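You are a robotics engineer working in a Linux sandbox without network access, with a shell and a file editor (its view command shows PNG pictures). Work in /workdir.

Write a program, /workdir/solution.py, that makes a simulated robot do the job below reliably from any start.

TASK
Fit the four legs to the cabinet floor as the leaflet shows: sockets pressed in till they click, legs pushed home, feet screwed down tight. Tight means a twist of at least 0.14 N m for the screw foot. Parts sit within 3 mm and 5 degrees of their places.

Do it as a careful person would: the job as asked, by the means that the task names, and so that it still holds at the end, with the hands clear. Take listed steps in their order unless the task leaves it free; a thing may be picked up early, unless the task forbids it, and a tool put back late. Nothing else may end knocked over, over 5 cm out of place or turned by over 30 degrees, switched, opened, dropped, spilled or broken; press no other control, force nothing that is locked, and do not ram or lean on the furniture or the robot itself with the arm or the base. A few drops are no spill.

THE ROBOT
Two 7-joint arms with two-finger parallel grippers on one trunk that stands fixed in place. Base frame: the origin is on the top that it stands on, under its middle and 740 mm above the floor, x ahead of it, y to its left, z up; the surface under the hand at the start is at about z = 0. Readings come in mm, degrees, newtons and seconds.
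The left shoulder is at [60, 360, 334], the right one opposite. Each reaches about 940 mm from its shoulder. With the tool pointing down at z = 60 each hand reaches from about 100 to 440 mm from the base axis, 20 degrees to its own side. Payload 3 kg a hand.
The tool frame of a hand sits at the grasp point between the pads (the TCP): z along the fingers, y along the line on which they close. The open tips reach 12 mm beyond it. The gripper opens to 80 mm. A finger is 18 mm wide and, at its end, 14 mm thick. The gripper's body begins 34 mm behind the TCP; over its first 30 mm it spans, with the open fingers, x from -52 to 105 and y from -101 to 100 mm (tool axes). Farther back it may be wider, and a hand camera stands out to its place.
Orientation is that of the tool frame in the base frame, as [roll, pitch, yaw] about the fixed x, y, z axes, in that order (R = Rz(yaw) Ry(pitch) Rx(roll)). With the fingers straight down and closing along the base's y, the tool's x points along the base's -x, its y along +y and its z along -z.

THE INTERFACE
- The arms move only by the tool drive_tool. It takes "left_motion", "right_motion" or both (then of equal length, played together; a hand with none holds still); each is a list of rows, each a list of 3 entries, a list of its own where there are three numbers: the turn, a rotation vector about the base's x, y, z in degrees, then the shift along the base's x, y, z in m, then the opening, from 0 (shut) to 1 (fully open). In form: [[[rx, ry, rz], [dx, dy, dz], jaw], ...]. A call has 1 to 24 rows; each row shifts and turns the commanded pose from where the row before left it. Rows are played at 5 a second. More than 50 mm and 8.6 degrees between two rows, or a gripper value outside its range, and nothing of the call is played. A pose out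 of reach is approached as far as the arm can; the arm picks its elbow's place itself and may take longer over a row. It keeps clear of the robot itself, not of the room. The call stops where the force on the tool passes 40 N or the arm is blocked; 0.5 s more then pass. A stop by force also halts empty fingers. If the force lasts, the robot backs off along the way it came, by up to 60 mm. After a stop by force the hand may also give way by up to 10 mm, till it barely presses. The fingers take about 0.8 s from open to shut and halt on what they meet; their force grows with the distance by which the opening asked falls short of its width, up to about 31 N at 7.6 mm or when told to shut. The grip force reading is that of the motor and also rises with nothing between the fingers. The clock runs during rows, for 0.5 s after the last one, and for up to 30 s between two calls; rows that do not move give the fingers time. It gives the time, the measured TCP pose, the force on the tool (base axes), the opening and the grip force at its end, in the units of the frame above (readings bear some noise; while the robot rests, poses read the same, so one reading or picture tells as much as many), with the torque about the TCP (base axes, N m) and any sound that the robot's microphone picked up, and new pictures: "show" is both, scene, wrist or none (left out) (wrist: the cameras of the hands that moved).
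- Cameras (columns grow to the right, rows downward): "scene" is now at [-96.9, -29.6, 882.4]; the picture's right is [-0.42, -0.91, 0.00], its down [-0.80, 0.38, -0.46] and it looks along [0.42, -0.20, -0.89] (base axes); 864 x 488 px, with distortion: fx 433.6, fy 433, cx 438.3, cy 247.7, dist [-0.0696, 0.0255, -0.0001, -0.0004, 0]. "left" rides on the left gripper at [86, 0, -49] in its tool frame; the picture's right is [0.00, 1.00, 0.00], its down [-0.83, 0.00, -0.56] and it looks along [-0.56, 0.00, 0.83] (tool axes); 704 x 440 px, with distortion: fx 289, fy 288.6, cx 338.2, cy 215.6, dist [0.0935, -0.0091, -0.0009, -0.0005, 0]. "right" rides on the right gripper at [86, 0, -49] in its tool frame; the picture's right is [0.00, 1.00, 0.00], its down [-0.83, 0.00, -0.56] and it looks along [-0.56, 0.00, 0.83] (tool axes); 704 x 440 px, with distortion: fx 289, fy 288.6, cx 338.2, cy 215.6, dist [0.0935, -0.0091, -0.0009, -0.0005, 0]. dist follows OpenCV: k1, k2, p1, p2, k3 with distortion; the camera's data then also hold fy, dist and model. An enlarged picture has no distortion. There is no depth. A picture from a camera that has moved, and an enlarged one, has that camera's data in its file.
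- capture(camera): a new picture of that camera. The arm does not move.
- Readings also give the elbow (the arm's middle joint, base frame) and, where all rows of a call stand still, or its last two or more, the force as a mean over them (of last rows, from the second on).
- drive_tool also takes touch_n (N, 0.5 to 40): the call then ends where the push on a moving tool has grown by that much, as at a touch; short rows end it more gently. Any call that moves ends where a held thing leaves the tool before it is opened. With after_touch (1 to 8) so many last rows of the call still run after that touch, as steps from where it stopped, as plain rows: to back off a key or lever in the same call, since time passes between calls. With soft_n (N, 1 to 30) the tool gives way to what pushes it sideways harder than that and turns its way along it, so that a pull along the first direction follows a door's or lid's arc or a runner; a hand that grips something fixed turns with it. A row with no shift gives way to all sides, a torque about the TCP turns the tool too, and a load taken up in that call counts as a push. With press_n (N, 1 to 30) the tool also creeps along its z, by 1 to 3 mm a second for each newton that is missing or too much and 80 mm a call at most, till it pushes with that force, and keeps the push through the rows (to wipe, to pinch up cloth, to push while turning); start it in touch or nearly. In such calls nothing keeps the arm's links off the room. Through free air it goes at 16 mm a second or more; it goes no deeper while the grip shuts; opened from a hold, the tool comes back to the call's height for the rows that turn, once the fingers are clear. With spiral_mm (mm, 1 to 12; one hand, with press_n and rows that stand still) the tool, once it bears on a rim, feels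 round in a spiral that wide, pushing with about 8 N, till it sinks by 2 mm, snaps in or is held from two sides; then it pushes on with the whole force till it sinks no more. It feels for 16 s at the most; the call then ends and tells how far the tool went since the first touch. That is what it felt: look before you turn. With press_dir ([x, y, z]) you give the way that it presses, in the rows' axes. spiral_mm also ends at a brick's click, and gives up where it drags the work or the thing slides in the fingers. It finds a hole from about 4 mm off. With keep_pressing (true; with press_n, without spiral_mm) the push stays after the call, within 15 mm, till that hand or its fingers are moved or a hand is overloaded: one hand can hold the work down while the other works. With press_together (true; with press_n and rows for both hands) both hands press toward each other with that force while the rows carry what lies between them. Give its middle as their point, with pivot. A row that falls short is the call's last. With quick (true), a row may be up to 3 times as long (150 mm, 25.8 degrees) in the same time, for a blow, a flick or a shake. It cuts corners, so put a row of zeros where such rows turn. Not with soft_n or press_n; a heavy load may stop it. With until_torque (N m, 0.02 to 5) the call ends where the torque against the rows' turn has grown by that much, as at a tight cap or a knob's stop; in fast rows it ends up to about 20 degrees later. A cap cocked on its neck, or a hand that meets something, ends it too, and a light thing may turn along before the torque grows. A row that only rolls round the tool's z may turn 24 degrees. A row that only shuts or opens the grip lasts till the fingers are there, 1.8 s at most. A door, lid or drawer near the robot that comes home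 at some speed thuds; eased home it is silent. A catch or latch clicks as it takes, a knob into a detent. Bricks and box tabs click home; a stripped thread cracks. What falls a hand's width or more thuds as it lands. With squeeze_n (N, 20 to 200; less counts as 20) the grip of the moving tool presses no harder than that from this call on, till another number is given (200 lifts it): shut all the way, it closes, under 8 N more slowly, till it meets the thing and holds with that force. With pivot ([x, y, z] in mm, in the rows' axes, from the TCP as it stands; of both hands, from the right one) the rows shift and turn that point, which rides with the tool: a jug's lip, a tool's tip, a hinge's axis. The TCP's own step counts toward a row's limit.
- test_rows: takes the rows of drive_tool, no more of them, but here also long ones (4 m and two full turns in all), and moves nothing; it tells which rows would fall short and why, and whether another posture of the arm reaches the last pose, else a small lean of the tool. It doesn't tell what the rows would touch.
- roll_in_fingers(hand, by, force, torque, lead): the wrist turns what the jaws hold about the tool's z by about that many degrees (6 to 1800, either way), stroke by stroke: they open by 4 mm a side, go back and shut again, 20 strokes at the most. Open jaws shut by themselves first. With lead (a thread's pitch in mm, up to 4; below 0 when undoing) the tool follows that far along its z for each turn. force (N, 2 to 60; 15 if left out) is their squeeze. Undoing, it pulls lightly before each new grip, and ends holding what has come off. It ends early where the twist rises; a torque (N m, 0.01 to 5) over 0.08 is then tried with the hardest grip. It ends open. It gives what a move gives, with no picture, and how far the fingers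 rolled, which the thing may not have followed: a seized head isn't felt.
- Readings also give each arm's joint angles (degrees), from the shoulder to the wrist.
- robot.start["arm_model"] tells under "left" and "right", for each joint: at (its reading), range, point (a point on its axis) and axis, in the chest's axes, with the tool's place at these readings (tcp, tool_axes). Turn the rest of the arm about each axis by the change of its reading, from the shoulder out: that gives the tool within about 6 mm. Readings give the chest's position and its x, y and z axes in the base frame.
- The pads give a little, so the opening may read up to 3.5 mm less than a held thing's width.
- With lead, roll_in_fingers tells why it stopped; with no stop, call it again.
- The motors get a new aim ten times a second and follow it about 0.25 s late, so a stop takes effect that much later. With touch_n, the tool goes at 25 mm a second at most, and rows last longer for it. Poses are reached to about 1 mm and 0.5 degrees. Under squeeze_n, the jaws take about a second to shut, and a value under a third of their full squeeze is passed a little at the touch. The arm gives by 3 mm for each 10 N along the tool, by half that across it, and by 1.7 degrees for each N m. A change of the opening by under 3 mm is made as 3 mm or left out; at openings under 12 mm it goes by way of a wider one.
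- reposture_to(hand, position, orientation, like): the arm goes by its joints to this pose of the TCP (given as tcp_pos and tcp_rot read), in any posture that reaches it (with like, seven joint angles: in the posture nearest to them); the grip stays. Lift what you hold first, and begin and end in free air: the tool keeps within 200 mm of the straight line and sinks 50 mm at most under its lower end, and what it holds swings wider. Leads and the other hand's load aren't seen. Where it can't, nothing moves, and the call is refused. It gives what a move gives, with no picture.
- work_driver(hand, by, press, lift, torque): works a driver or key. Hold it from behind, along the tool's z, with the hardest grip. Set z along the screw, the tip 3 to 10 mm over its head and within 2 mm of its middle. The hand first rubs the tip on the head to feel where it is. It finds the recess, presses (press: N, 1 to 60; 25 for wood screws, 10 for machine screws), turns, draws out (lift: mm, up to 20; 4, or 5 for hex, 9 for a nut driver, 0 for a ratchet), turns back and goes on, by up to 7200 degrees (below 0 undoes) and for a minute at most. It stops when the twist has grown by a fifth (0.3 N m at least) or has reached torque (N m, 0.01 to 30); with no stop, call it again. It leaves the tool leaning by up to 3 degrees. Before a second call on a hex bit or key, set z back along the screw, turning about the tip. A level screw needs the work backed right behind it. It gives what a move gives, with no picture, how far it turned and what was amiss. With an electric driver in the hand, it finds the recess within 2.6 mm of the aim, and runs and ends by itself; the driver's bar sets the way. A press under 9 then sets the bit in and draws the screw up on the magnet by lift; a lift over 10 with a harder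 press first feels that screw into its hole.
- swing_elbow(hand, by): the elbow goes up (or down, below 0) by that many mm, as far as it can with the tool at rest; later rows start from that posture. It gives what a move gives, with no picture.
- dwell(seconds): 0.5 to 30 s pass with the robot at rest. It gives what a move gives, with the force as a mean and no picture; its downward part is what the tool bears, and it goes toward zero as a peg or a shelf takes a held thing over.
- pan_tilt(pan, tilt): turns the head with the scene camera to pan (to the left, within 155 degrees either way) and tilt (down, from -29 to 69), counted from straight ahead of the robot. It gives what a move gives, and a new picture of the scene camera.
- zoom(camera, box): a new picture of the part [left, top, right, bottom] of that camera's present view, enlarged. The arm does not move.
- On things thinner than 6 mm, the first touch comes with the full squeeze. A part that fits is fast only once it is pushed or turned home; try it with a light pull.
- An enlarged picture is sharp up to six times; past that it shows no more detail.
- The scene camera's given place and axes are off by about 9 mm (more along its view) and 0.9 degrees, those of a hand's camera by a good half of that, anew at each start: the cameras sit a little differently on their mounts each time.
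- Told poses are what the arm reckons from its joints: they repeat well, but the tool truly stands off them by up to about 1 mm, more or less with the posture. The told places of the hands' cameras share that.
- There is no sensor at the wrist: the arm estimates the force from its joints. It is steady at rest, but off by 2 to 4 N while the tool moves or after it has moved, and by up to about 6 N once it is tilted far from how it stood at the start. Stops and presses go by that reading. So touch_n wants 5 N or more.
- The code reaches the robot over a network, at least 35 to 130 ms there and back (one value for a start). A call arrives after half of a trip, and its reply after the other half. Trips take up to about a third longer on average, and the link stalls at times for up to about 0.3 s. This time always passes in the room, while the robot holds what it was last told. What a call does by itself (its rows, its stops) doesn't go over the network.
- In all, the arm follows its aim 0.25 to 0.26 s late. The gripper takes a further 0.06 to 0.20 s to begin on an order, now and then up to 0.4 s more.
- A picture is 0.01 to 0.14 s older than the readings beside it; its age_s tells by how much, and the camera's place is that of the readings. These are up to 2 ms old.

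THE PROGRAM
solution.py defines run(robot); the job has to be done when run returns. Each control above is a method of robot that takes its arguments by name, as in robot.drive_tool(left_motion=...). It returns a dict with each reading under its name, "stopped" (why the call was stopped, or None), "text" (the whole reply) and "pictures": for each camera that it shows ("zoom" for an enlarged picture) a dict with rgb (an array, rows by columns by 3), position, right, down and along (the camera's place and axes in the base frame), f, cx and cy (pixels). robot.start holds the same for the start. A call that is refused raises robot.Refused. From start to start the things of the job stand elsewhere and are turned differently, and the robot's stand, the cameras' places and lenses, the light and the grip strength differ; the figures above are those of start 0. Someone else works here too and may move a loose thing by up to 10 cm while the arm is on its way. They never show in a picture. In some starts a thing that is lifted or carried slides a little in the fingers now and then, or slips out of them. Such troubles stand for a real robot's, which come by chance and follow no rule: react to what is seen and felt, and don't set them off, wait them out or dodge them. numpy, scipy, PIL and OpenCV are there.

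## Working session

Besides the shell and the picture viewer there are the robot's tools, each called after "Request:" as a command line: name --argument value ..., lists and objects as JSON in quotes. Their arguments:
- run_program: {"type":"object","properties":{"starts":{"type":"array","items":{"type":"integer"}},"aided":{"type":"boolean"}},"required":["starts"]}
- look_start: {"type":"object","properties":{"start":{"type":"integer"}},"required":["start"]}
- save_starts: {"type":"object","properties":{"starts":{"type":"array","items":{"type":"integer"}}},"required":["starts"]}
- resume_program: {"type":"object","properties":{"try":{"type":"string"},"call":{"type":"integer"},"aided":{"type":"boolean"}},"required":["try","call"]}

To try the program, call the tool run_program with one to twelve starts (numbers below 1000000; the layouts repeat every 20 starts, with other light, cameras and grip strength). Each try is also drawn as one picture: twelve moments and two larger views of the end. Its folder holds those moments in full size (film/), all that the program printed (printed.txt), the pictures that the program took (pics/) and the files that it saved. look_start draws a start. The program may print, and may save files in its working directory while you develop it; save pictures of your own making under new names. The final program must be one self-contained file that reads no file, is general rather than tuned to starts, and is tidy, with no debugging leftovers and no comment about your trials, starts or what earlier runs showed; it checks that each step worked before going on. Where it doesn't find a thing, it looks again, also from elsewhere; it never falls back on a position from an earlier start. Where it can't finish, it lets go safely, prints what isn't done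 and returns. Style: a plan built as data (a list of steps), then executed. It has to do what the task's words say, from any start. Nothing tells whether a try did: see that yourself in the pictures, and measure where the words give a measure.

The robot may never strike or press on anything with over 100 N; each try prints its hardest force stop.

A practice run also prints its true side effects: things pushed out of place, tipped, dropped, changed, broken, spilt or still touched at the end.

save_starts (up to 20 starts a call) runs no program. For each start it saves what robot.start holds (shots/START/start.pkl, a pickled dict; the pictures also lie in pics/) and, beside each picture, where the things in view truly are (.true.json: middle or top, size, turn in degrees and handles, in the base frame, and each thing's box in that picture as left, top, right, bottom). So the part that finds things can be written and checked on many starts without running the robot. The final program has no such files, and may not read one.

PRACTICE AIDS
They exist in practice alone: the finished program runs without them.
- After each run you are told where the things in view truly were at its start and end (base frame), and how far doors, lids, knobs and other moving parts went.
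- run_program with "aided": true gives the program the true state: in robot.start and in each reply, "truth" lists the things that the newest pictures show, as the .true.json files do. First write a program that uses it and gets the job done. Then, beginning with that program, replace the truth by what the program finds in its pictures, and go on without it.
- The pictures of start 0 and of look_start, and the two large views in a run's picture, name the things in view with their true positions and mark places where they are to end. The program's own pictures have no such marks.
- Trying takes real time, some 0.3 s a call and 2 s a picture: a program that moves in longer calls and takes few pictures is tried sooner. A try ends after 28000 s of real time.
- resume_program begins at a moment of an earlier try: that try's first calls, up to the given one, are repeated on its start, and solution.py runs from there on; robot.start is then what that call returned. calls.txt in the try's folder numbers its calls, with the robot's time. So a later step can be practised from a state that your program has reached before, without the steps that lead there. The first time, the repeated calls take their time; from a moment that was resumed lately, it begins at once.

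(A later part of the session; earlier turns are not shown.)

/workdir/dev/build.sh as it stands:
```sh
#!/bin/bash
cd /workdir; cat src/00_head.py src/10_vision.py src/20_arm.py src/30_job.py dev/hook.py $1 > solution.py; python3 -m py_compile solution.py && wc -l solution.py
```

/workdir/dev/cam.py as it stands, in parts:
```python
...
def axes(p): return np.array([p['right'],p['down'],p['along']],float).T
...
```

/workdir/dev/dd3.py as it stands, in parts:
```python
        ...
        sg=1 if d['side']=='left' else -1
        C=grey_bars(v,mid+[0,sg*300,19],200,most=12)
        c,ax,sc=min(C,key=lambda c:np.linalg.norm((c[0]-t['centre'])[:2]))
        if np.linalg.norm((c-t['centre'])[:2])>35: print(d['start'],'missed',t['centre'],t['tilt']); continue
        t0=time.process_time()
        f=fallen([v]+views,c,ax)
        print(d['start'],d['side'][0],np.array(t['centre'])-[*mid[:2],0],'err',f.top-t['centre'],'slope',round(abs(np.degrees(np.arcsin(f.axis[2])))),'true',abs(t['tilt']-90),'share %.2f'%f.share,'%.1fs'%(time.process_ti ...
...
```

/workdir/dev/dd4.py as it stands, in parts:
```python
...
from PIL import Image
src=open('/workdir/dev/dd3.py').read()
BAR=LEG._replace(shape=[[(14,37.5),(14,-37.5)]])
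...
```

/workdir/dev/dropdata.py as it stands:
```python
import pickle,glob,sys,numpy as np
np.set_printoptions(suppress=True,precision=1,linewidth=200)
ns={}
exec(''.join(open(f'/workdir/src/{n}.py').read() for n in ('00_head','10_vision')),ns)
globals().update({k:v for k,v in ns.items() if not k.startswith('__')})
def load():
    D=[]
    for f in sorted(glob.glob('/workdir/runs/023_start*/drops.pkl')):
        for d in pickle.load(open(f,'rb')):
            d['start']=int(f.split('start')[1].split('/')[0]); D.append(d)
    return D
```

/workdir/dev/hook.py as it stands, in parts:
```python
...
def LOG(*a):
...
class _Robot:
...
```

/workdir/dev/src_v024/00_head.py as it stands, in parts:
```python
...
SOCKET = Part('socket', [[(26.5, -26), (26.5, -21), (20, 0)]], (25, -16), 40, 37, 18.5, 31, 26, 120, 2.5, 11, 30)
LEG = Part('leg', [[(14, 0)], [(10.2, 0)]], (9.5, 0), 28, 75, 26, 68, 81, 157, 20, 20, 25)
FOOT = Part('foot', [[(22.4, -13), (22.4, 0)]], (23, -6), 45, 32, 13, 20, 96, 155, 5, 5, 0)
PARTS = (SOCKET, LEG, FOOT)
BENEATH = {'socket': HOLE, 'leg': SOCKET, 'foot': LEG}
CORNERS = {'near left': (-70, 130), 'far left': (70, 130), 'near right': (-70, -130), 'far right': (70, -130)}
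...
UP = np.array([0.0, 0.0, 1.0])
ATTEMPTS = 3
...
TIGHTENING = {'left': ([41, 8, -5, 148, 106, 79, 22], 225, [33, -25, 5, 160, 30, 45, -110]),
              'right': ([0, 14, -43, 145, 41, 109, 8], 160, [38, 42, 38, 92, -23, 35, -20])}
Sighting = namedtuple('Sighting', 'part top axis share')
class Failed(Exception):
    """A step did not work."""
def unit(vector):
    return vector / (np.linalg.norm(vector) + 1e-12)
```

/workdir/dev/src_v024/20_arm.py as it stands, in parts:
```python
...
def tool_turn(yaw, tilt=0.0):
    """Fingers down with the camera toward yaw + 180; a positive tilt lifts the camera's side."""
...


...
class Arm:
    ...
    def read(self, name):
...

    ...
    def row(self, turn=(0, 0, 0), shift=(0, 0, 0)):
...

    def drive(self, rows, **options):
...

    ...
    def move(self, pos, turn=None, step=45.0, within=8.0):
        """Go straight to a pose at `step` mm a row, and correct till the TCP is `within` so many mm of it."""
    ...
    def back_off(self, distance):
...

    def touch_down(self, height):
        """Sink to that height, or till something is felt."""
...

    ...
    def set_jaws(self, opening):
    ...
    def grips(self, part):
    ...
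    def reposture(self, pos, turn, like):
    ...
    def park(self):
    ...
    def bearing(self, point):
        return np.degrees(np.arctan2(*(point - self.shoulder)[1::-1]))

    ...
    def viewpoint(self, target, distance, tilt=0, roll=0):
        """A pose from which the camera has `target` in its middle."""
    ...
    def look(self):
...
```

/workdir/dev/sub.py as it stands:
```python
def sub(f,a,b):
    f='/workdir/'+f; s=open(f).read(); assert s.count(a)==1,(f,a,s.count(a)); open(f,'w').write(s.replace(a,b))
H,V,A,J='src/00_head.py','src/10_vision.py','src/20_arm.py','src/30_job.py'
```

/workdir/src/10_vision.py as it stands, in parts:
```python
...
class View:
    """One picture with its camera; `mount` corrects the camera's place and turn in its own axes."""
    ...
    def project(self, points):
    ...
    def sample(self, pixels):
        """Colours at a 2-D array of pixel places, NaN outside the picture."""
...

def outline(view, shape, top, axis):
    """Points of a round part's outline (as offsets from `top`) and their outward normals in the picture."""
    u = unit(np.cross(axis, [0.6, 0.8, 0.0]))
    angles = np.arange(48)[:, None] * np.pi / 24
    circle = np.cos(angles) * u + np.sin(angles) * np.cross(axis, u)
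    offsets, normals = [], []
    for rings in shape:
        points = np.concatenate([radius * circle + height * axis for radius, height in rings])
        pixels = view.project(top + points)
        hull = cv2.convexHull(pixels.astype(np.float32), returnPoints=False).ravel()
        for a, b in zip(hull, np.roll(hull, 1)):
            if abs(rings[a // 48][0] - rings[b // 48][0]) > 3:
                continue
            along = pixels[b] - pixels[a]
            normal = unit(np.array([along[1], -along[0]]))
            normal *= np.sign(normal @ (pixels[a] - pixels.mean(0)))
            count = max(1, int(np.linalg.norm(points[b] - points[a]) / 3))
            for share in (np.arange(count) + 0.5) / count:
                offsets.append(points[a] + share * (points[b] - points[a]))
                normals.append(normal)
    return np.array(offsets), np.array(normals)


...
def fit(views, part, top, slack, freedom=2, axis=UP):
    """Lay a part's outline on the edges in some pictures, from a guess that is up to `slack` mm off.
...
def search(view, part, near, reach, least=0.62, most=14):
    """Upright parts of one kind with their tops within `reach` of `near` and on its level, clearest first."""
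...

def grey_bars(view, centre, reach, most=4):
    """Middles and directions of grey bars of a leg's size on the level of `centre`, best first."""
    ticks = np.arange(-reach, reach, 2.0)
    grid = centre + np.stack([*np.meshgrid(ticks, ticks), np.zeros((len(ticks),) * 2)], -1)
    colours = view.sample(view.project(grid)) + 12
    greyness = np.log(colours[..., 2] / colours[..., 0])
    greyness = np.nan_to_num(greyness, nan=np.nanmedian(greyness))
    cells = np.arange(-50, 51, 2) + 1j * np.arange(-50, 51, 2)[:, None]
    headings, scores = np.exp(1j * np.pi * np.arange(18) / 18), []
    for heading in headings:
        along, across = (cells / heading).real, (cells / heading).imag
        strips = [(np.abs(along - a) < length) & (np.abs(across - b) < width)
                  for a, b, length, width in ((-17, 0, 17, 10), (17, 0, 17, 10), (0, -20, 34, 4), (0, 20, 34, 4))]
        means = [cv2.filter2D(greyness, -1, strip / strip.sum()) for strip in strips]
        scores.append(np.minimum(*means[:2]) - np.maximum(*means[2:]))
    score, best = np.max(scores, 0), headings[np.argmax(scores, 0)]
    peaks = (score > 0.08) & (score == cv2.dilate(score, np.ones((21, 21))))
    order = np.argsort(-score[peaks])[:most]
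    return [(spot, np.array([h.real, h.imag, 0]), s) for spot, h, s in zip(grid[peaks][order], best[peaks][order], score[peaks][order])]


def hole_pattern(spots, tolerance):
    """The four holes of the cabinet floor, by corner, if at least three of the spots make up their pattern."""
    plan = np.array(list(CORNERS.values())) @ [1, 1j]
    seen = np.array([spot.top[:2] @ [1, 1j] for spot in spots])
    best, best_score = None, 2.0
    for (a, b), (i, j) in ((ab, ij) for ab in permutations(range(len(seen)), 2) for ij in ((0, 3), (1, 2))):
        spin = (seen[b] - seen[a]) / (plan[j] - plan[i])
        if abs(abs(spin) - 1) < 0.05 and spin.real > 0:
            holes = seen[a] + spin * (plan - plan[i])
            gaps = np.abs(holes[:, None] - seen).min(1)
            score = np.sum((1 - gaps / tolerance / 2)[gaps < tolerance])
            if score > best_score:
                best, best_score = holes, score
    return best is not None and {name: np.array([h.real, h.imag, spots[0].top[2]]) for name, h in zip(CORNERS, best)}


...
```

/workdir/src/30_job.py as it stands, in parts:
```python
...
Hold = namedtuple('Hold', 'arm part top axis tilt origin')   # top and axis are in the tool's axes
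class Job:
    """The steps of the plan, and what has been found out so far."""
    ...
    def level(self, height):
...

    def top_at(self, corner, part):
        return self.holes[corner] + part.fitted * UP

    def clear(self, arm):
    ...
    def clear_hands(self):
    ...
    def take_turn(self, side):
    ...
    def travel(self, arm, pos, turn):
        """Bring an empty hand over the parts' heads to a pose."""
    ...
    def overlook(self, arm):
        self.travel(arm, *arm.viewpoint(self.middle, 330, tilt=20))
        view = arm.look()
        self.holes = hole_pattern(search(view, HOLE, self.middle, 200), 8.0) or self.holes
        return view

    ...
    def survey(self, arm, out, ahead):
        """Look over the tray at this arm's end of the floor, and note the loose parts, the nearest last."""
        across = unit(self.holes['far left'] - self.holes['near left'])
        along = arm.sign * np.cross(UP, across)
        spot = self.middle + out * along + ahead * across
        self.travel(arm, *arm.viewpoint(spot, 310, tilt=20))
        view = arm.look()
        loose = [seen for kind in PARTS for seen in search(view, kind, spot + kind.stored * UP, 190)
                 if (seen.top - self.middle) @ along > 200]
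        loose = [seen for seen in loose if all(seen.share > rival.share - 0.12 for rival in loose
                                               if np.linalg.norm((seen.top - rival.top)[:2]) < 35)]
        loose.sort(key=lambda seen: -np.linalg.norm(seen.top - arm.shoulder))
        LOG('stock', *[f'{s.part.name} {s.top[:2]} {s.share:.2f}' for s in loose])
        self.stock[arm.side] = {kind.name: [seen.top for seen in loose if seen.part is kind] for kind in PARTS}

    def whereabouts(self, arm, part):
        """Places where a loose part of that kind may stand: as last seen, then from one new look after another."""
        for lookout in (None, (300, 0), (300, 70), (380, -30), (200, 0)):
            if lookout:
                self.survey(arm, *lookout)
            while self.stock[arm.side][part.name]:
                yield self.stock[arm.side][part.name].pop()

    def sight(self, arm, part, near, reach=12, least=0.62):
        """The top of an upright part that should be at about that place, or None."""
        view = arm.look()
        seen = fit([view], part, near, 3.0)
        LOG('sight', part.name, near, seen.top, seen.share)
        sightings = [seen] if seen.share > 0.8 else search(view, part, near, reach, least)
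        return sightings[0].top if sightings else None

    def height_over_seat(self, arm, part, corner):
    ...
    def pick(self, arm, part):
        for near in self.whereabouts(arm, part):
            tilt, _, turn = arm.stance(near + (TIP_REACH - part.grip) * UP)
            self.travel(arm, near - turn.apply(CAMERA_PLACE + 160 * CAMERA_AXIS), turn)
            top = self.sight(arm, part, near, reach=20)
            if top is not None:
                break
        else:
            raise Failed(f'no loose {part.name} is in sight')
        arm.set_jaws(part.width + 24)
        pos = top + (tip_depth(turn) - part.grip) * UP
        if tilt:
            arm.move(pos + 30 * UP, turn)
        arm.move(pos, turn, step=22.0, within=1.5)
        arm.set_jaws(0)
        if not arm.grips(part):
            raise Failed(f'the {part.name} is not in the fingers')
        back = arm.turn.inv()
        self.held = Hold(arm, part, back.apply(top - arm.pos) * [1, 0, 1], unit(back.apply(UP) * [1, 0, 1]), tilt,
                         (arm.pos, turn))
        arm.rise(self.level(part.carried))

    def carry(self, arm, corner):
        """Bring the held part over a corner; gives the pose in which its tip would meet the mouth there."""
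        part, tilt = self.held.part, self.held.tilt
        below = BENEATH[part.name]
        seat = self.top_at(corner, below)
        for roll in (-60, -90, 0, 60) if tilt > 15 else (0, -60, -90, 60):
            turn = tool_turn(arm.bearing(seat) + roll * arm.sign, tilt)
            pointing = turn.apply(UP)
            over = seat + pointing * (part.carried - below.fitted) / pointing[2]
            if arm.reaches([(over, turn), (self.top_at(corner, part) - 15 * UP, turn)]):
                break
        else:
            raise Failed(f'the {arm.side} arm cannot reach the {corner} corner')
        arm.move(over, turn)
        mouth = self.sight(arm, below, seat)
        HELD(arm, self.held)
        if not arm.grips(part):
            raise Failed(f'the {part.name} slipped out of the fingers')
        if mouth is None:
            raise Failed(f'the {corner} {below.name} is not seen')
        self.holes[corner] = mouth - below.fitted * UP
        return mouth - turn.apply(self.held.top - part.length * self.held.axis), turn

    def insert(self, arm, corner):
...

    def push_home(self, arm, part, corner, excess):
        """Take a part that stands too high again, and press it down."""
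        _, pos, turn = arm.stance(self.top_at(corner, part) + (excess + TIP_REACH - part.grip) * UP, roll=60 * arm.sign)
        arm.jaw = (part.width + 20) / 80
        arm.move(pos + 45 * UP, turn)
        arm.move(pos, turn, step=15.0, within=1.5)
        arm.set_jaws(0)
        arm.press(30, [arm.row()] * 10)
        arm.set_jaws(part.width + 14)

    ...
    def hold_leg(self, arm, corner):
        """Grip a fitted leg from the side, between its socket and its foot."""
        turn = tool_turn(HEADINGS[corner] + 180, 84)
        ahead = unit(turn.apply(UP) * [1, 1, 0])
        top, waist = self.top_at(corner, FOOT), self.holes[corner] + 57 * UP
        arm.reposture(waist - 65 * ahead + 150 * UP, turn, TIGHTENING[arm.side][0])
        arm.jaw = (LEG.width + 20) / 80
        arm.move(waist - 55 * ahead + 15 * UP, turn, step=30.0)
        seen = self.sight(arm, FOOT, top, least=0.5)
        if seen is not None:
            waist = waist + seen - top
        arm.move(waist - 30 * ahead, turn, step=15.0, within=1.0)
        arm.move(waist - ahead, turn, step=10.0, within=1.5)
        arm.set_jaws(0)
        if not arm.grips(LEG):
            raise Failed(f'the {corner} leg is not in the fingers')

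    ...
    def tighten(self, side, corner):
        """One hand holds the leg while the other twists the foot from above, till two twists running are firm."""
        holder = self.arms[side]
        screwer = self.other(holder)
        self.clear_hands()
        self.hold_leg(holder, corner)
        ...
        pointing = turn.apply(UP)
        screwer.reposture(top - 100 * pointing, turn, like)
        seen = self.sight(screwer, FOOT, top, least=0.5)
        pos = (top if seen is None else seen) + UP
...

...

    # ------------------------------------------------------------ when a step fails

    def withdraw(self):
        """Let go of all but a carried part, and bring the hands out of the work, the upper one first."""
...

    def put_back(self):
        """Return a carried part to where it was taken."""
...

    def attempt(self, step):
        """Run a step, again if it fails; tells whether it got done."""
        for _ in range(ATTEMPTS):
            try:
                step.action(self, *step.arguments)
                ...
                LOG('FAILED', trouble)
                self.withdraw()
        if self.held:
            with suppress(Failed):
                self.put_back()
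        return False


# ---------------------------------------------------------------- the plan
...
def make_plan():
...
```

```bash
cd /workdir && cat > /tmp/ed.py <<'EOF'
import sys; sys.path.insert(0,'/workdir/dev')
from sub import *
sub(H,"PARTS = (SOCKET, LEG, FOOT)\n","FALLEN = LEG._replace(shape=[[(14, 37.5), (14, -37.5)]])     # a leg on its side: its middle stands for its top\nPARTS = (SOCKET, LEG, FOOT)\n")
# vision
sub(V,'''def outline(view, shape, top, axis):
    """Points of a round part's outline (as offsets from `top`) and their outward normals in the picture."""
    u = unit(np.cross(axis, [0.6, 0.8, 0.0]))
    angles = np.arange(48)[:, None] * np.pi / 24
    circle = np.cos(angles) * u + np.sin(angles) * np.cross(axis, u)
    offsets, normals = [], []
    for rings in shape:
        points = np.concatenate([radius * circle + height * axis for radius, height in rings])
''','''def circle(axis):
    """48 points on the unit circle round an axis."""
    u = unit(np.cross(axis, np.eye(3)[np.argmin(np.abs(axis))]))
    angles = np.arange(48)[:, None] * np.pi / 24
    return np.cos(angles) * u + np.sin(angles) * np.cross(axis, u)


def outline(view, shape, top, axis):
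    """Points of a round part's outline (as offsets from `top`) and their outward normals in the picture."""
    offsets, normals = [], []
    for rings in shape:
        points = np.concatenate([radius * circle(axis) + height * axis for radius, height in rings])
''')
s=open('/workdir/'+V).read()
a=s.index('def grey_bars'); b=s.index('def hole_pattern')
s=s[:a]+'''def sight(view, part, near, reach=12, least=0.62):
    """The top of an upright part that should be at about that place, or None."""
    seen = fit([view], part, near, 3.0)
    LOG('sight', part.name, near, seen.top, seen.share)
    sightings = [seen] if seen.share > 0.8 else search(view, part, near, reach, least)
    return sightings[0].top if sightings else None


def grey_bars(view, centre, reach, most=5):
    """Middles and directions of grey bars of a leg's size on the level of `centre`, best first."""
    ticks = np.arange(-reach - 40, reach + 40, 2.0)
    grid = centre + np.stack([*np.meshgrid(ticks, ticks), np.zeros((len(ticks),) * 2)], -1)
    colours = view.sample(view.project(grid)) + 12
    greyness = np.log(colours[..., 2] / colours[..., 0])
    greyness = np.nan_to_num(greyness, nan=np.nanmedian(greyness))
    cells = np.arange(-40, 41, 2) + 1j * np.arange(-40, 41, 2)[:, None]
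    headings, scores = np.exp(1j * np.pi * np.arange(18) / 18), []
    for heading in headings:
        along, across = (cells / heading).real, (cells / heading).imag
        strips = [(np.abs(along - a) < length) & (np.abs(across - b) < width)
                  for a, b, length, width in ((-17, 0, 17, 10), (17, 0, 17, 10), (0, -20, 34, 4), (0, 20, 34, 4))]
        means = [cv2.filter2D(greyness, -1, strip / strip.sum()) for strip in strips]
        scores.append(np.minimum(*means[:2]) - np.maximum(*means[2:]))
    score, best = np.max(scores, 0), headings[np.argmax(scores, 0)]
    peaks = (score > 0.12) & (score == cv2.dilate(score, np.ones((21, 21)))) & (np.abs(grid - centre).max(-1) < reach)
    order = np.argsort(-score[peaks])[:most]
    return [(spot, np.array([h.real, h.imag, 0])) for spot, h in zip(grid[peaks][order], best[peaks][order])]


def fit_fallen(views, middle, axis):
    """A leg that lies near that place, by fits from guesses all round the best one so far."""
    best = Sighting(FALLEN, middle, axis, 0.0)
    nudges = ((0, 0, 0), (12, 0, 0), (-12, 0, 0), (0, 10, 0), (0, -14, 0), (0, 0, 0.35), (0, 0, -0.35))
    for _ in range(3):
        fits = [fit(views, FALLEN, best.top + slide * best.axis + rise * UP, 6.0, 6, unit(best.axis + slope * UP))
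                for slide, rise, slope in nudges]
        best = max([best] + fits, key=lambda seen: seen.share)
    return best


def toward_bore(views, leg):
    """The direction of a lying leg's top: of its two ends, the one that is darker inside its rim."""
    def lightness(outward):
        end = leg.top + outward * LEG.length / 2
        view = max(views, key=lambda v: unit(v.eye - end) @ outward)
        inside, rim = view.sample(view.project(end + np.array([5 * circle(outward), 12 * circle(outward)]))).mean(-1)
        LOG('end', outward, np.median(inside) / np.median(rim))
        return np.median(inside) / np.median(rim)

    return min((leg.axis, -leg.axis), key=lightness)


'''+s[b:]
open('/workdir/'+V,'w').write(s)
# job
sub(J,'''    def top_at(self, corner, part):''','''    def spot(self, ahead, left):
        """A place on the floor's level, by its distances from the middle along the floor's own axes."""
        across = unit(self.holes['far left'] - self.holes['near left'])
        return self.middle + ahead * across + left * np.cross(UP, across)

    def top_at(self, corner, part):''')
sub(J,'''        across = unit(self.holes['far left'] - self.holes['near left'])
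        along = arm.sign * np.cross(UP, across)
        spot = self.middle + out * along + ahead * across
''','''        spot, along = self.spot(ahead, arm.sign * out), self.spot(0, arm.sign) - self.middle
''')
sub(J,'''                yield self.stock[arm.side][part.name].pop()

    def sight(self, arm, part, near, reach=12, least=0.62):
        """The top of an upright part that should be at about that place, or None."""
        view = arm.look()
        seen = fit([view], part, near, 3.0)
        LOG('sight', part.name, near, seen.top, seen.share)
        sightings = [seen] if seen.share > 0.8 else search(view, part, near, reach, least)
        return sightings[0].top if sightings else None
''','''                yield self.stock[arm.side][part.name].pop()
        if part is LEG:
            self.lay_out(arm)
            top = self.stand_up(self.take_turn('left'))
            self.take_turn(arm.side)
            yield top
''')
sub(J,'''            top = self.sight(arm, part, near, reach=20)
''','''            view = arm.look()
            top = sight(view, part, near, reach=20)
''')
sub(J,'''        arm.set_jaws(part.width + 24)
        pos = top''','''        raised = fit([view], part, top, 3.0, freedom=3).top
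        LOG('raised', part.name, raised - top)
        if part is LEG and raised[2] > top[2] + 6:     # it stands on its tray, not in it
            top = raised
        arm.set_jaws(part.width + 24)
        pos = top''')
sub(J,"self.sight(arm, below, seat)","sight(arm.look(), below, seat)")
sub(J,"self.sight(arm, FOOT, top, least=0.5)","sight(arm.look(), FOOT, top, least=0.5)")
sub(J,"self.sight(screwer, FOOT, top, least=0.5)","sight(screwer.look(), FOOT, top, least=0.5)")
sub(J,'''    # ------------------------------------------------------------ when a step fails
''','''    # ------------------------------------------------------------ a leg that has fallen over

    def find_fallen(self, arm, spots):
        """A leg that lies about level near one of these spots, and three pictures of it from different sides."""
        for spot in spots:
            self.travel(arm, *arm.viewpoint(spot, 310, tilt=20))
            for middle, axis in grey_bars(arm.look(), spot + 17 * UP, 140):
                views = []
                for roll in (-90, 0, 90):
                    self.travel(arm, *arm.viewpoint(middle, 300, roll=roll))
                    views.append(arm.look())
                leg = fit_fallen(views, middle, axis)
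                LOG('fallen', middle, axis, leg.top, leg.axis * 100, leg.share)
                if leg.share > 0.62 and abs(leg.axis[2]) < 0.35:
                    return leg, views
        raise Failed('no loose leg is in sight, standing or lying')

    def pick_fallen(self, arm, points, turn):
        """Take a lying leg across its axis, at the first of these points where the fingers get down beside it."""
        arm.jaw = (LEG.width + 14) / 80
        self.travel(arm, points[0] + 80 * UP, turn)
        for point in points:
            pos = point - 3 * turn.apply(UP)
            arm.move(pos + 70 * UP, turn, within=1.0)
            arm.touch_down(pos[2])
            LOG('beside', arm.pos - pos)
            if arm.pos[2] < pos[2] + 6:
                arm.set_jaws(0)
                if not arm.grips(LEG):
                    break
                self.held = Hold(arm, FALLEN, None, None, None, (arm.pos, turn))
                return arm.rise(self.level(175))
            arm.rise(pos[2] + 70)
        raise Failed('the fallen leg is not in the fingers')

    def lay_out(self, arm):
        """Fetch a fallen leg and lay it amid the floor, where there is room to take it from either end."""
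        leg, _ = self.find_fallen(arm, [self.spot(0, arm.sign * out) for out in (300, 100, -100)])
        ahead = self.spot(1, 0) - self.middle
        # The hand leans back, and has its camera on the robot's side, to keep off what stands behind the kit.
        axis = leg.axis * np.sign(leg.axis @ (self.middle - self.spot(1, -0.3 * arm.sign)))
        lean = 0.18 * ahead - UP
        pointing = unit(lean - (lean @ axis) * axis)
        turn = Rot.from_matrix(np.column_stack([axis, np.cross(pointing, axis), pointing]))
        self.pick_fallen(arm, [leg.top + shift * axis for shift in (8, 24, -20)], turn)
        self.set_down(self.spot(45, 0) + 17 * UP, tool_turn(heading(ahead)))

    def stand_up(self, arm):
        """Take the laid-out leg near its top and stand it on the floor's end; gives where its top is then."""
        leg, views = self.find_fallen(arm, [self.spot(45, 0)])
        upward = toward_bore(views, leg)
        self.pick_fallen(arm, [leg.top + 17 * upward], tool_turn(heading(-upward), -15))
        place, turn = self.spot(0, 150 * arm.sign), tool_turn(80, 75)
        arm.park()
        arm.reposture(place + 210 * UP, turn, TIGHTENING[arm.side][0])
        self.set_down(place + 55 * UP, turn)
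        self.clear(arm)
        return place + LEG.length * UP

    # ------------------------------------------------------------ when a step fails
''')
s=open('/workdir/'+J).read()
a=s.index('    def put_back'); b=s.index('    def attempt')
s=s[:a]+s[b:]
s=s.replace('''    def push_home(''','''    def set_down(self, pos, turn):
        """Lower the carried part to about that pose, till it touches, and let go."""
        arm, part = self.held.arm, self.held.part
        arm.move(np.array([*pos[:2], arm.pos[2]]), turn)
        arm.move(pos + 30 * UP, turn, step=30.0, within=1.0)
        if not (arm.grips(part) and arm.touch_down(pos[2] - 12)):
            raise Failed(f'the {part.name} is not felt to touch down')
        arm.set_jaws(part.width + 16)
        self.held = None
        arm.back_off(55)

    def push_home(''')
s=s.replace('''        for _ in range(ATTEMPTS):
            try:''','''        for attempts_left in reversed(range(ATTEMPTS)):
            try:''').replace('''                self.withdraw()
        if self.held:
            with suppress(Failed):
                self.put_back()
        return False''','''                self.withdraw()
            if self.held and (self.held.part is FALLEN or not attempts_left):
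                with suppress(Failed):
                    self.set_down(*self.held.origin)
                self.held = None
                self.withdraw()
        return False''')
open('/workdir/'+J,'w').write(s)
sub(H,'''    return vector / (np.linalg.norm(vector) + 1e-12)
''','''    return vector / (np.linalg.norm(vector) + 1e-12)


def heading(vector):
    return np.degrees(np.arctan2(vector[1], vector[0]))
''')
sub(A,"np.degrees(np.arctan2(*(point - self.shoulder)[1::-1]))","heading(point - self.shoulder)")
EOF
python3 /tmp/ed.py && sed -i 's/^ns={}/ns={"LOG":lambda *a:None}/' dev/dropdata.py && sed -i 's/c,ax,sc=min/c,ax=min/; s/fallen(\[v\]+views,c,ax)/fit_fallen(views,c,ax)/; s/,200,most=12/,140/' dev/dd3.py && python3 dev/dd3.py
```

```text
26 l [103.1 283.4  50. ] err [-0.3  0.5  0.1] slope 0 true 1 share 0.85 0.6s
26 r [  92.1 -317.6   50. ] err [0.4 0.5 0.9] slope 2 true 0 share 0.72 0.6s
27 l [123.3 287.5  50. ] err [-0.4  0.5  0. ] slope 1 true 0 share 0.80 0.6s
27 r [  50.3 -252.5   50. ] err [ 0.1  0.3 -1.1] slope 0 true 0 share 0.79 0.6s
27 r [  89.3 -369.5   50. ] err [-0.7  0.4 -1.1] slope 2 true 1 share 0.79 0.6s
28 l [ 54.2 205.7  26. ] err [-0.9 -0.2 -0.6] slope 0 true 0 share 0.76 0.6s
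28 r [  78.2 -364.3   50. ] err [-0.4 -0.1  0.1] slope 0 true 0 share 0.80 0.6s
29 l [ 71.8 361.3  50. ] err [-0.4 -0.2  0. ] slope 0 true 0 share 0.83 0.6s
29 l [ 74.8 242.3  50. ] err [-1.1 -0.5 -0.2] slope 1 true 0 share 0.82 0.6s
29 r [  95.8 -210.7   47. ] err [0.3 0.2 0.4] slope 16 true 15 share 0.81 0.6s
29 r [  99.8 -323.7   50. ] err [ 0.3  0.3 -0.1] slope 1 true 1 share 0.92 0.6s
30 l [136.9 250.   50. ] err [-0.1 -0.1 -1.2] slope 0 true 0 share 0.81 0.6s
30 r [  78.9 -268.    50. ] err [-1.1 -0.4 -0.1] slope 1 true 0 share 0.83 0.6s
30 r [ 126.9 -331.    50. ] err [-0.9  0.1 -0.9] slope 2 true 1 share 0.82 0.6s
31 l [101.1 319.9  50. ] err [-0.5 -0.8  0.2] slope 2 true 0 share 0.83 0.6s
31 missed [503.0, 1.0, 14.0] 90
31 r [  83.1 -238.1   50. ] err [ 0.4 -0.2 -0.5] slope 0 true 0 share 0.78 0.6s
31 missed [448.0, -591.0, 50.0] 90
32 l [ 91.8 329.7  50. ] err [-0.8 -0.9 -0.1] slope 2 true 1 share 0.88 0.6s
32 l [ 79.8 265.7  50. ] err [-0.4  0.1 -0.6] slope 1 true 0 share 0.88 0.6s
32 missed [480.0, -473.0, 42.0] 116
32 r [  90.8 -320.3   50. ] err [-0.9 -0.1 -0.2] slope 1 true 1 share 0.77 0.6s
33 l [ 78.1 238.5  50. ] err [-0.5 -1.6 -0.6] slope 1 true 0 share 0.79 0.6sTraceback (most recent call last):
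  File "/workdir/dev/dd3.py", line 22, in <module>
    c,ax=min(C,key=lambda c:np.linalg.norm((c[0]-t['centre'])[:2]))
         ~~~^^^^^^^^^^^^^^^^^^^^^^^^^^^^^^^^^^^^^^^^^^^^^^^^^^^^^^^
ValueError: min() iterable argument is empty
```

```bash
cd /workdir && cat > dev/dd5.py <<'EOF'
from dropdata import *
D=load()
for d in D:
    if d['tag']==('survey',300,0):
        v=View(d['picture'],d['mount']); H=d['holes']; mid=np.mean(list(H.values()),0)
        sg=1 if d['side']=='left' else -1
        spot=mid+[0,sg*300,17]
        T=[t for t in d['truth'] if t['name']=='cabinet leg' and np.abs(np.array(t['centre'])-spot)[:2].max()<200]
        out=[]
        for c,ax in grey_bars(v,spot,int(sys.argv[1])):
            f=fit_fallen([v],c,ax)
            e=[np.linalg.norm((c-t['centre'])[:2]) for t in T]
            k=int(np.argmin(e)) if e else None
            lab=f"T{T[k]['tilt']}/{e[k]:.0f}" if e and e[k]<30 else f'--{(c-mid)[:2].round()}'
            out.append(f'{lab} f{f.share:.2f}')
        print(d['start'],d['side'][0],[t['tilt'] for t in T],'|',' | '.join(out))
EOF
python3 dev/dd5.py 148
```

```text
26 l [0, 89] | T89/7 f0.96 | T0/25 f0.78 | --[ 88. 394.] f0.69 | --[116. 156.] f0.64 | --[-60. 394.] f0.64
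26 r [0, 90] | T90/6 f0.82 | --[-124. -158.] f0.40 | --[ 140. -252.] f0.74 | --[ -20. -206.] f0.65 | --[   2. -350.] f0.42
27 l [0, 90] | T90/4 f0.76 | --[-40. 394.] f0.64 | --[116. 158.] f0.69 | --[ 88. 394.] f0.52 | --[-128.  180.] f0.60
27 r [90, 89] | T89/3 f0.88 | T90/6 f0.76 | --[  10. -256.] f0.45 | --[-124. -164.] f0.41
28 l [90] | T90/9 f0.68 | --[-40. 394.] f0.64 | --[ 88. 394.] f0.57 | --[ 36. 394.] f0.51 | --[-90. 208.] f0.55
28 r [0, 90] | T90/5 f0.90 | --[ 142. -252.] f0.76 | --[-122. -174.] f0.35 | --[   2. -254.] f0.40 | --[ -12. -204.] f0.67
29 l [90, 90] | T90/9 f0.84 | --[-38. 394.] f0.69 | T90/5 f0.90 | --[116. 156.] f0.66 | --[-130.  162.] f0.66
29 r [105, 89] | T89/10 f0.81 | T105/8 f0.94 | --[-124. -174.] f0.36 | --[-114. -214.] f0.44
30 l [0, 90] | T90/1 f0.94 | T0/24 f0.78 | --[-40. 394.] f0.61 | --[ 90. 394.] f0.52 | --[-128.  160.] f0.66
30 r [90, 89] | T89/1 f0.80 | T90/6 f0.80 | --[ -18. -206.] f0.63 | --[-112. -214.] f0.44 | --[   4. -254.] f0.53
31 l [90, 90] | T90/5 f0.84 | --[-44. 394.] f0.65 | --[118. 156.] f0.73 | --[ 90. 394.] f0.60 | --[-62. 210.] f0.65
31 r [90, 90] | T90/19 f0.82 | T90/9 f0.94 | --[-124. -164.] f0.39 | --[   0. -204.] f0.66 | --[   2. -350.] f0.58
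32 l [89, 90] | T89/2 f0.80 | T90/10 f0.85 | --[-42. 394.] f0.40 | --[116. 156.] f0.71 | --[-128.  162.] f0.62
32 r [116, 89] | T89/4 f0.81 | --[-124. -164.] f0.36 | --[ 114. -278.] f0.56 | --[   2. -350.] f0.44 | --[   0. -204.] f0.66
33 l [90] | T90/6 f0.79 | --[116. 156.] f0.67 | --[-128.  160.] f0.67 | --[-40. 394.] f0.61 | --[ 88. 394.] f0.59
33 r [140, 129] | --[-124. -158.] f0.29
34 l [89] | T89/16 f0.86 | --[-42. 394.] f0.62 | --[ 90. 394.] f0.68 | --[-84. 208.] f0.57 | --[  0. 350.] f0.44
34 r [90, 0] | T90/7 f0.82 | --[-124. -168.] f0.40 | --[  30. -258.] f0.53 | --[ 146. -370.] f0.75 | --[ -12. -204.] f0.62
35 l [22, 106] | T106/4 f0.82 | --[-48. 392.] f0.49 | T22/24 f0.69 | --[ 72. 392.] f0.52 | --[-92. 206.] f0.57
35 r [0, 0] | --[ 142. -254.] f0.75 | T0/15 f0.81 | --[  46. -260.] f0.75 | --[ -26. -206.] f0.69 | --[   2. -254.] f0.36
```

```bash
cd /workdir && sed -i 's/spot + 17 \* UP, 140)/spot + 17 * UP, 148)/' src/30_job.py && cat > dev/e10.py <<'EOF'


def run(robot):
    """dev: drop one leg a side, go on till the legs are fitted"""
    global _LOG, _R
    _LOG = open('log.txt', 'w'); _R = _Robot(robot)
    job = Job(_R)
    rng = np.random.default_rng(int(abs(robot.start['pictures']['scene']['position'][0]) * 1000))
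    todo = {'left': int(rng.integers(2)), 'right': int(rng.integers(2))}
    pick = job.pick
    def bad_pick(arm, part):
        if part is not LEG: return pick(arm, part)
        todo[arm.side] -= 1
        if todo[arm.side] != -1: return pick(arm, part)
        def drop(height):
            h = rng.uniform(45, 80); s = rng.normal(0, 2.0, 2); t = rng.normal(0, 1.0, 2)
            rows = [arm.row(turn=[*t, 0], shift=[*(s * i), h / 2]) for i in (0, 1)]
            arm.jaw = 0.55
            arm.drive(rows + [arm.row(shift=UP * (105 - h) / 2)] * 2 + [arm.row()] * 3)
            arm.set_jaws(0); LOG('DROPPED', arm.side)
        grips = arm.grips
        def g(part):
            arm.rise = drop; return True
        arm.grips = g
        try: pick(arm, part)
        finally: del arm.grips; arm.__dict__.pop('rise', None)
    job.pick = bad_pick
    for step in make_plan()[:13]:
        LOG('STEP', step.title)
        if not job.attempt(step): print('Not done', step.title)
    job.clear_hands()
EOF
dev/build.sh dev/e10.py
```

```text
1006 solution.py
```

Request:
run_program --starts '[40,41,42,43,44,45]' --aided true

```text
start 40: the program ran to its end; ended at 573 s after 391 calls; force stops 0; side effects: legs leg1 on the floor; picture: runs/025_start40/film.png
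truly, at the start (base frame, mm): cabinet leg middle [426.0, 124.0, 62.0], turned -90.0 degrees; cabinet leg middle [426.0, 29.0, 62.0], turned -90.0 degrees; cabinet leg middle [426.0, -481.0, 62.0], turned -90.0 degrees; cabinet leg middle [426.0, -576.0, 62.0], turned -90.0 degrees; leg socket middle [216.0, 124.0, 44.0], turned -90.0 degrees; screw foot middle [321.0, 124.0, 35.0], turned -90.0 degrees; leg socket middle [216.0, 29.0, 44.0], turned -90.0 degrees; screw foot middle [321.0, 29.0, 35.0], turned -90.0 degrees; screw foot middle [321.0, -481.0, 35.0], turned -90.0 degrees; screw foot middle [321.0, -576.0, 35.0], turned -90.0 degrees; carton leaflet middle [626.0, -55.0, 133.0], turned 90.0 degrees; legs leaflet middle [589.0, -570.0, 133.0], turned -90.0 degrees; cabinet floor middle [321.0, -226.0, 22.0], turned -90.0 degrees; legs kit board middle [321.0, -226.0, 18.0], turned -90.0 degrees; parts carton front top flap middle [836.0, -140.0, 2.0], turned to 0.0 degrees (shut 90.0, open 0.0); parts carton left top flap middle [840.0, -175.0, 9.0], turned to 0.0 degrees (shut 90.0, open 0.0)
truly, at the end (base frame, mm): cabinet leg middle [252.0, -95.0, 75.0], turned -115.0 degrees; cabinet leg middle [391.0, -355.0, 75.0], turned -71.0 degrees; cabinet leg middle [392.0, -95.0, 75.0], turned -21.0 degrees; leg socket middle [251.0, -95.0, 39.0], turned -101.0 degrees; screw foot middle [321.0, 124.0, 35.0], turned -90.0 degrees; leg socket middle [251.0, -355.0, 39.0], turned -161.0 degrees; screw foot middle [321.0, 29.0, 35.0], turned -90.0 degrees; leg socket middle [391.0, -95.0, 39.0], turned 46.0 degrees; screw foot middle [321.0, -481.0, 35.0], turned -90.0 degrees; leg socket middle [391.0, -355.0, 39.0], turned -36.0 degrees; screw foot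 middle [321.0, -576.0, 35.0], turned -90.0 degrees; legs leaflet middle [589.0, -570.0, 133.0], turned -90.0 degrees
truly, parts that move: parts carton front top flap turns from 90 (shut) to 0 (open) degrees: 0 at the start, 0 to 0 on the way, 0 at the end; parts carton left top flap turns from 90 (shut) to 0 (open) degrees: 0 at the start, 0 to 0 on the way, 0 at the end; parts carton back top flap turns from 90 (shut) to 0 (open) degrees: 0 at the start, 0 to 0 on the way, 0 at the end
Trying to push home the near left leg: the leg slipped out of the fingers.
Trying to push home the near right leg: the left arm refuses a move: it found no way there; nothing moved.
Trying to push home the near right leg: the left arm refuses a move: it found no way there; nothing moved.
Trying to push home the near right leg: the left arm refuses a move: it found no way there; nothing moved.
Not done push home the near right leg
Trying to push home the far right leg: the leg slipped out of the fingers.

start 41: the program ran to its end; ended at 532 s after 356 calls; force stops 0; side effects: none; picture: runs/025_start41/film.png
truly, at the start (base frame, mm): cabinet leg middle [476.0, 124.0, 62.0], turned -90.0 degrees; cabinet leg middle [476.0, 29.0, 62.0], turned -90.0 degrees; cabinet leg middle [476.0, -481.0, 62.0], turned -90.0 degrees; cabinet leg middle [476.0, -576.0, 62.0], turned -90.0 degrees; leg socket middle [266.0, 124.0, 44.0], turned -90.0 degrees; screw foot middle [371.0, 124.0, 35.0], turned -90.0 degrees; leg socket middle [266.0, 29.0, 44.0], turned -90.0 degrees; screw foot middle [371.0, 29.0, 35.0], turned -90.0 degrees; leg socket middle [266.0, -481.0, 44.0], turned -90.0 degrees; screw foot middle [371.0, -481.0, 35.0], turned -90.0 degrees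; leg socket middle [266.0, -576.0, 44.0], turned -90.0 degrees; screw foot middle [371.0, -576.0, 35.0], turned -90.0 degrees; carton leaflet middle [676.0, -55.0, 133.0], turned 90.0 degrees; legs leaflet middle [649.0, -567.0, 133.0], turned -88.0 degrees; cabinet floor middle [371.0, -226.0, 22.0], turned -90.0 degrees; parts carton back top flap middle [886.0, 30.0, 12.0], turned to 0.0 degrees (shut 90.0, open 0.0)
truly, at the end (base frame, mm): cabinet leg middle [301.0, -96.0, 75.0], turned -126.0 degrees; cabinet leg middle [300.0, -356.0, 75.0], turned 41.0 degrees; cabinet leg middle [441.0, -96.0, 75.0], turned -39.0 degrees; cabinet leg middle [440.0, -356.0, 74.0], turned 16.0 degrees; leg socket middle [301.0, -96.0, 39.0], turned -106.0 degrees; screw foot middle [371.0, 124.0, 35.0], turned -90.0 degrees; leg socket middle [300.0, -356.0, 39.0], turned -104.0 degrees; screw foot middle [371.0, 29.0, 35.0], turned -90.0 degrees; leg socket middle [441.0, -96.0, 39.0], turned 35.0 degrees; screw foot middle [371.0, -481.0, 35.0], turned -90.0 degrees; leg socket middle [440.0, -356.0, 39.0], turned -43.0 degrees; screw foot middle [371.0, -576.0, 35.0], turned -90.0 degrees
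truly, parts that move: parts carton back top flap turns from 90 (shut) to 0 (open) degrees: 0 at the start, 0 to 0 on the way, 0 at the end
Trying to push home the near right leg: the leg slipped out of the fingers.
Trying to push home the far right leg: the leg slipped out of the fingers.

start 42: the program ran to its end; ended at 764 s after 468 calls; force stops 0; side effects: none; picture: runs/025_start42/film.png
truly, at the start (base frame, mm): cabinet leg middle [426.0, 124.0, 62.0], turned -90.0 degrees; cabinet leg middle [426.0, 29.0, 62.0], turned -90.0 degrees; cabinet leg middle [426.0, -481.0, 62.0], turned -90.0 degrees; cabinet leg middle [426.0, -576.0, 62.0], turned -90.0 degrees; leg socket middle [216.0, 124.0, 44.0], turned -90.0 degrees; screw foot middle [321.0, 124.0, 35.0], turned -90.0 degrees; leg socket middle [216.0, 29.0, 44.0], turned -90.0 degrees; screw foot middle [321.0, 29.0, 35.0], turned -90.0 degrees; screw foot middle [321.0, -481.0, 35.0], turned -90.0 degrees; leg socket middle [216.0, -576.0, 44.0], turned -90.0 degrees; screw foot middle [321.0, -576.0, 35.0], turned -90.0 degrees; carton leaflet middle [626.0, -55.0, 133.0], turned 90.0 degrees; legs leaflet middle [597.0, -532.0, 133.0], turned -91.0 degrees; cabinet floor middle [321.0, -226.0, 22.0], turned -90.0 degrees; legs kit board middle [321.0, -226.0, 18.0], turned -90.0 degrees; parts carton back top flap middle [836.0, 30.0, 12.0], turned to 0.0 degrees (shut 90.0, open 0.0)
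truly, at the end (base frame, mm): cabinet leg middle [250.0, -96.0, 75.0], turned -124.0 degrees; cabinet leg middle [251.0, -356.0, 75.0], turned -105.0 degrees; cabinet leg middle [476.0, -486.0, 40.0], turned -77.0 degrees; cabinet leg middle [391.0, -96.0, 75.0], turned -21.0 degrees; leg socket middle [251.0, -96.0, 39.0], turned -102.0 degrees; screw foot middle [321.0, 124.0, 35.0], turned -90.0 degrees; leg socket middle [251.0, -356.0, 39.0], turned -160.0 degrees; screw foot middle [321.0, 29.0, 35.0], turned -90.0 degrees; leg socket middle [391.0, -96.0, 39.0], turned 47.0 degrees; screw foot middle [321.0, -481.0, 35.0], turned -90.0 degrees; leg socket middle [391.0, -356.0, 39.0], turned -36.0 degrees; screw foot middle [321.0, -576.0, 35.0], turned -90.0 degrees; legs leaflet middle [597.0, -532.0, 133.0], turned -91.0 degrees
truly, parts that move: parts carton back top flap turns from 90 (shut) to 0 (open) degrees: 0 at the start, 0 to 0 on the way, 0 at the end
Trying to push home the near right leg: the leg slipped out of the fingers.
Trying to push home the far right leg: the leg slipped out of the fingers.
Trying to push home the far right leg: no loose leg is in sight, standing or lying.
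Trying to push home the far right leg: the right arm refuses a move: it found no way there; nothing moved.
Not done push home the far right leg

start 43: the program ran to its end; ended at 538 s after 361 calls; force stops 0; side effects: none; picture: runs/025_start43/film.png
truly, at the start (base frame, mm): cabinet leg middle [426.0, 124.0, 62.0], turned -90.0 degrees; cabinet leg middle [426.0, 29.0, 62.0], turned -90.0 degrees; cabinet leg middle [426.0, -481.0, 62.0], turned -90.0 degrees; cabinet leg middle [426.0, -576.0, 62.0], turned -90.0 degrees; leg socket middle [216.0, 124.0, 44.0], turned -90.0 degrees; screw foot middle [321.0, 124.0, 35.0], turned -90.0 degrees; leg socket middle [216.0, 29.0, 44.0], turned -90.0 degrees; screw foot middle [321.0, 29.0, 35.0], turned -90.0 degrees; screw foot middle [321.0, -481.0, 35.0], turned -90.0 degrees; screw foot middle [321.0, -576.0, 35.0], turned -90.0 degrees; legs leaflet middle [604.0, -526.0, 133.0], turned -90.0 degrees; carton leaflet middle [626.0, -55.0, 133.0], turned 90.0 degrees; cabinet floor middle [321.0, -226.0, 22.0], turned -90.0 degrees; legs kit board middle [321.0, -226.0, 18.0], turned -90.0 degrees
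truly, at the end (base frame, mm): cabinet leg middle [251.0, -96.0, 75.0], turned -124.0 degrees; cabinet leg middle [251.0, -356.0, 75.0], turned 162.0 degrees; cabinet leg middle [391.0, -96.0, 75.0], turned -33.0 degrees; cabinet leg middle [391.0, -357.0, 74.0], turned -52.0 degrees; leg socket middle [251.0, -96.0, 39.0], turned -101.0 degrees; screw foot middle [321.0, 124.0, 35.0], turned -90.0 degrees; leg socket middle [251.0, -356.0, 39.0], turned -160.0 degrees; screw foot middle [321.0, 29.0, 35.0], turned -90.0 degrees; leg socket middle [391.0, -96.0, 39.0], turned 46.0 degrees; screw foot middle [321.0, -481.0, 35.0], turned -90.0 degrees; leg socket middle [391.0, -356.0, 38.0], turned -35.0 degrees; screw foot middle [321.0, -576.0, 35.0], turned -90.0 degrees; legs leaflet middle [604.0, -526.0, 133.0], turned -90.0 degrees
truly, parts that move: parts carton back top flap turns from 90 (shut) to 0 (open) degrees: 0 at the start, 0 to 0 on the way, 0 at the end
Trying to push home the near right leg: the leg slipped out of the fingers.
Trying to push home the far right leg: the leg slipped out of the fingers.

start 44: the program ran to its end; ended at 761 s after 478 calls; force stops 0; side effects: none; picture: runs/025_start44/film.png
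truly, at the start (base frame, mm): cabinet leg middle [476.0, 124.0, 62.0], turned -90.0 degrees; cabinet leg middle [476.0, 29.0, 62.0], turned -90.0 degrees; cabinet leg middle [476.0, -481.0, 62.0], turned -90.0 degrees; cabinet leg middle [476.0, -576.0, 62.0], turned -90.0 degrees; leg socket middle [266.0, 124.0, 44.0], turned -90.0 degrees; screw foot middle [371.0, 124.0, 35.0], turned -90.0 degrees; leg socket middle [266.0, 29.0, 44.0], turned -90.0 degrees; screw foot middle [371.0, 29.0, 35.0], turned -90.0 degrees; leg socket middle [266.0, -481.0, 44.0], turned -90.0 degrees; screw foot middle [371.0, -481.0, 35.0], turned -90.0 degrees; leg socket middle [266.0, -576.0, 44.0], turned -90.0 degrees; screw foot middle [371.0, -576.0, 35.0], turned -90.0 degrees; carton leaflet middle [676.0, -55.0, 133.0], turned 90.0 degrees; legs leaflet middle [657.0, -557.0, 133.0], turned -88.0 degrees; cabinet floor middle [371.0, -226.0, 22.0], turned -90.0 degrees; legs kit board middle [371.0, -226.0, 18.0], turned -90.0 degrees
truly, at the end (base frame, mm): cabinet leg middle [679.0, 384.0, 14.0], turned 65.0 degrees; cabinet leg middle [301.0, -96.0, 75.0], turned -114.0 degrees; cabinet leg middle [441.0, -96.0, 75.0], turned -39.0 degrees; cabinet leg middle [441.0, -356.0, 74.0], turned -52.0 degrees; leg socket middle [301.0, -96.0, 39.0], turned -106.0 degrees; screw foot middle [371.0, 124.0, 35.0], turned -90.0 degrees; leg socket middle [301.0, -356.0, 39.0], turned -104.0 degrees; screw foot middle [371.0, 29.0, 35.0], turned -90.0 degrees; leg socket middle [441.0, -96.0, 39.0], turned 35.0 degrees; screw foot middle [371.0, -481.0, 35.0], turned -90.0 degrees; leg socket middle [441.0, -356.0, 38.0], turned -43.0 degrees; screw foot middle [371.0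, -576.0, 35.0], turned -90.0 degrees
truly, parts that move: parts carton back top flap turns from 90 (shut) to 0 (open) degrees: 0 at the start, 0 to 0 on the way, 0 at the end
Trying to push home the near left leg: the leg slipped out of the fingers.
Trying to push home the near right leg: the fallen leg is not in the fingers.
Trying to push home the near right leg: the left arm refuses a move: it found no way there; nothing moved.
Trying to push home the near right leg: the left arm refuses a move: it found no way there; nothing moved.
Not done push home the near right leg
Trying to push home the far left leg: the leg slipped out of the fingers.

start 45: the program ran to its end; ended at 1048 s after 643 calls; force stops 0; side effects: legs leg1 on the floor; picture: runs/025_start45/film.png
truly, at the start (base frame, mm): cabinet leg middle [426.0, 124.0, 62.0], turned -90.0 degrees; cabinet leg middle [426.0, 29.0, 62.0], turned -90.0 degrees; cabinet leg middle [426.0, -481.0, 62.0], turned -90.0 degrees; cabinet leg middle [426.0, -576.0, 62.0], turned -90.0 degrees; leg socket middle [216.0, 124.0, 44.0], turned -90.0 degrees; screw foot middle [321.0, 124.0, 35.0], turned -90.0 degrees; leg socket middle [216.0, 29.0, 44.0], turned -90.0 degrees; screw foot middle [321.0, 29.0, 35.0], turned -90.0 degrees; screw foot middle [321.0, -481.0, 35.0], turned -90.0 degrees; screw foot middle [321.0, -576.0, 35.0], turned -90.0 degrees; carton leaflet middle [626.0, -55.0, 133.0], turned 90.0 degrees; legs leaflet middle [613.0, -551.0, 133.0], turned -90.0 degrees; cabinet floor middle [321.0, -226.0, 22.0], turned -90.0 degrees; legs kit board middle [321.0, -226.0, 18.0], turned -90.0 degrees
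truly, at the end (base frame, mm): cabinet leg middle [251.0, -95.0, 75.0], turned -115.0 degrees; cabinet leg middle [495.0, -426.0, 14.0], turned 0.0 degrees; cabinet leg middle [391.0, -95.0, 74.0], turned -21.0 degrees; leg socket middle [251.0, -95.0, 39.0], turned -101.0 degrees; screw foot middle [321.0, 124.0, 35.0], turned -90.0 degrees; leg socket middle [251.0, -355.0, 39.0], turned -161.0 degrees; screw foot middle [321.0, 29.0, 35.0], turned -90.0 degrees; leg socket middle [391.0, -95.0, 39.0], turned 46.0 degrees; screw foot middle [321.0, -481.0, 35.0], turned -90.0 degrees; leg socket middle [391.0, -355.0, 39.0], turned -36.0 degrees; screw foot middle [321.0, -576.0, 35.0], turned -90.0 degrees; legs leaflet middle [613.0, -551.0, 133.0], turned -90.0 degrees
truly, parts that move: parts carton back top flap turns from 90 (shut) to 0 (open) degrees: 0 at the start, 0 to 0 on the way, 0 at the end
Trying to push home the near left leg: the leg slipped out of the fingers.
Trying to push home the near right leg: the left arm refuses a move: it found no way there; nothing moved.
Trying to push home the near right leg: the left arm refuses a move: it found no way there; nothing moved.
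Trying to push home the near right leg: the left arm refuses a move: it found no way there; nothing moved.
Not done push home the near right leg
Trying to push home the far left leg: the leg slipped out of the fingers.
Trying to push home the far right leg: no loose leg is in sight, standing or lying.
Trying to push home the far right leg: no loose leg is in sight, standing or lying.
Trying to push home the far right leg: no loose leg is in sight, standing or lying.
Not done push home the far right leg
```

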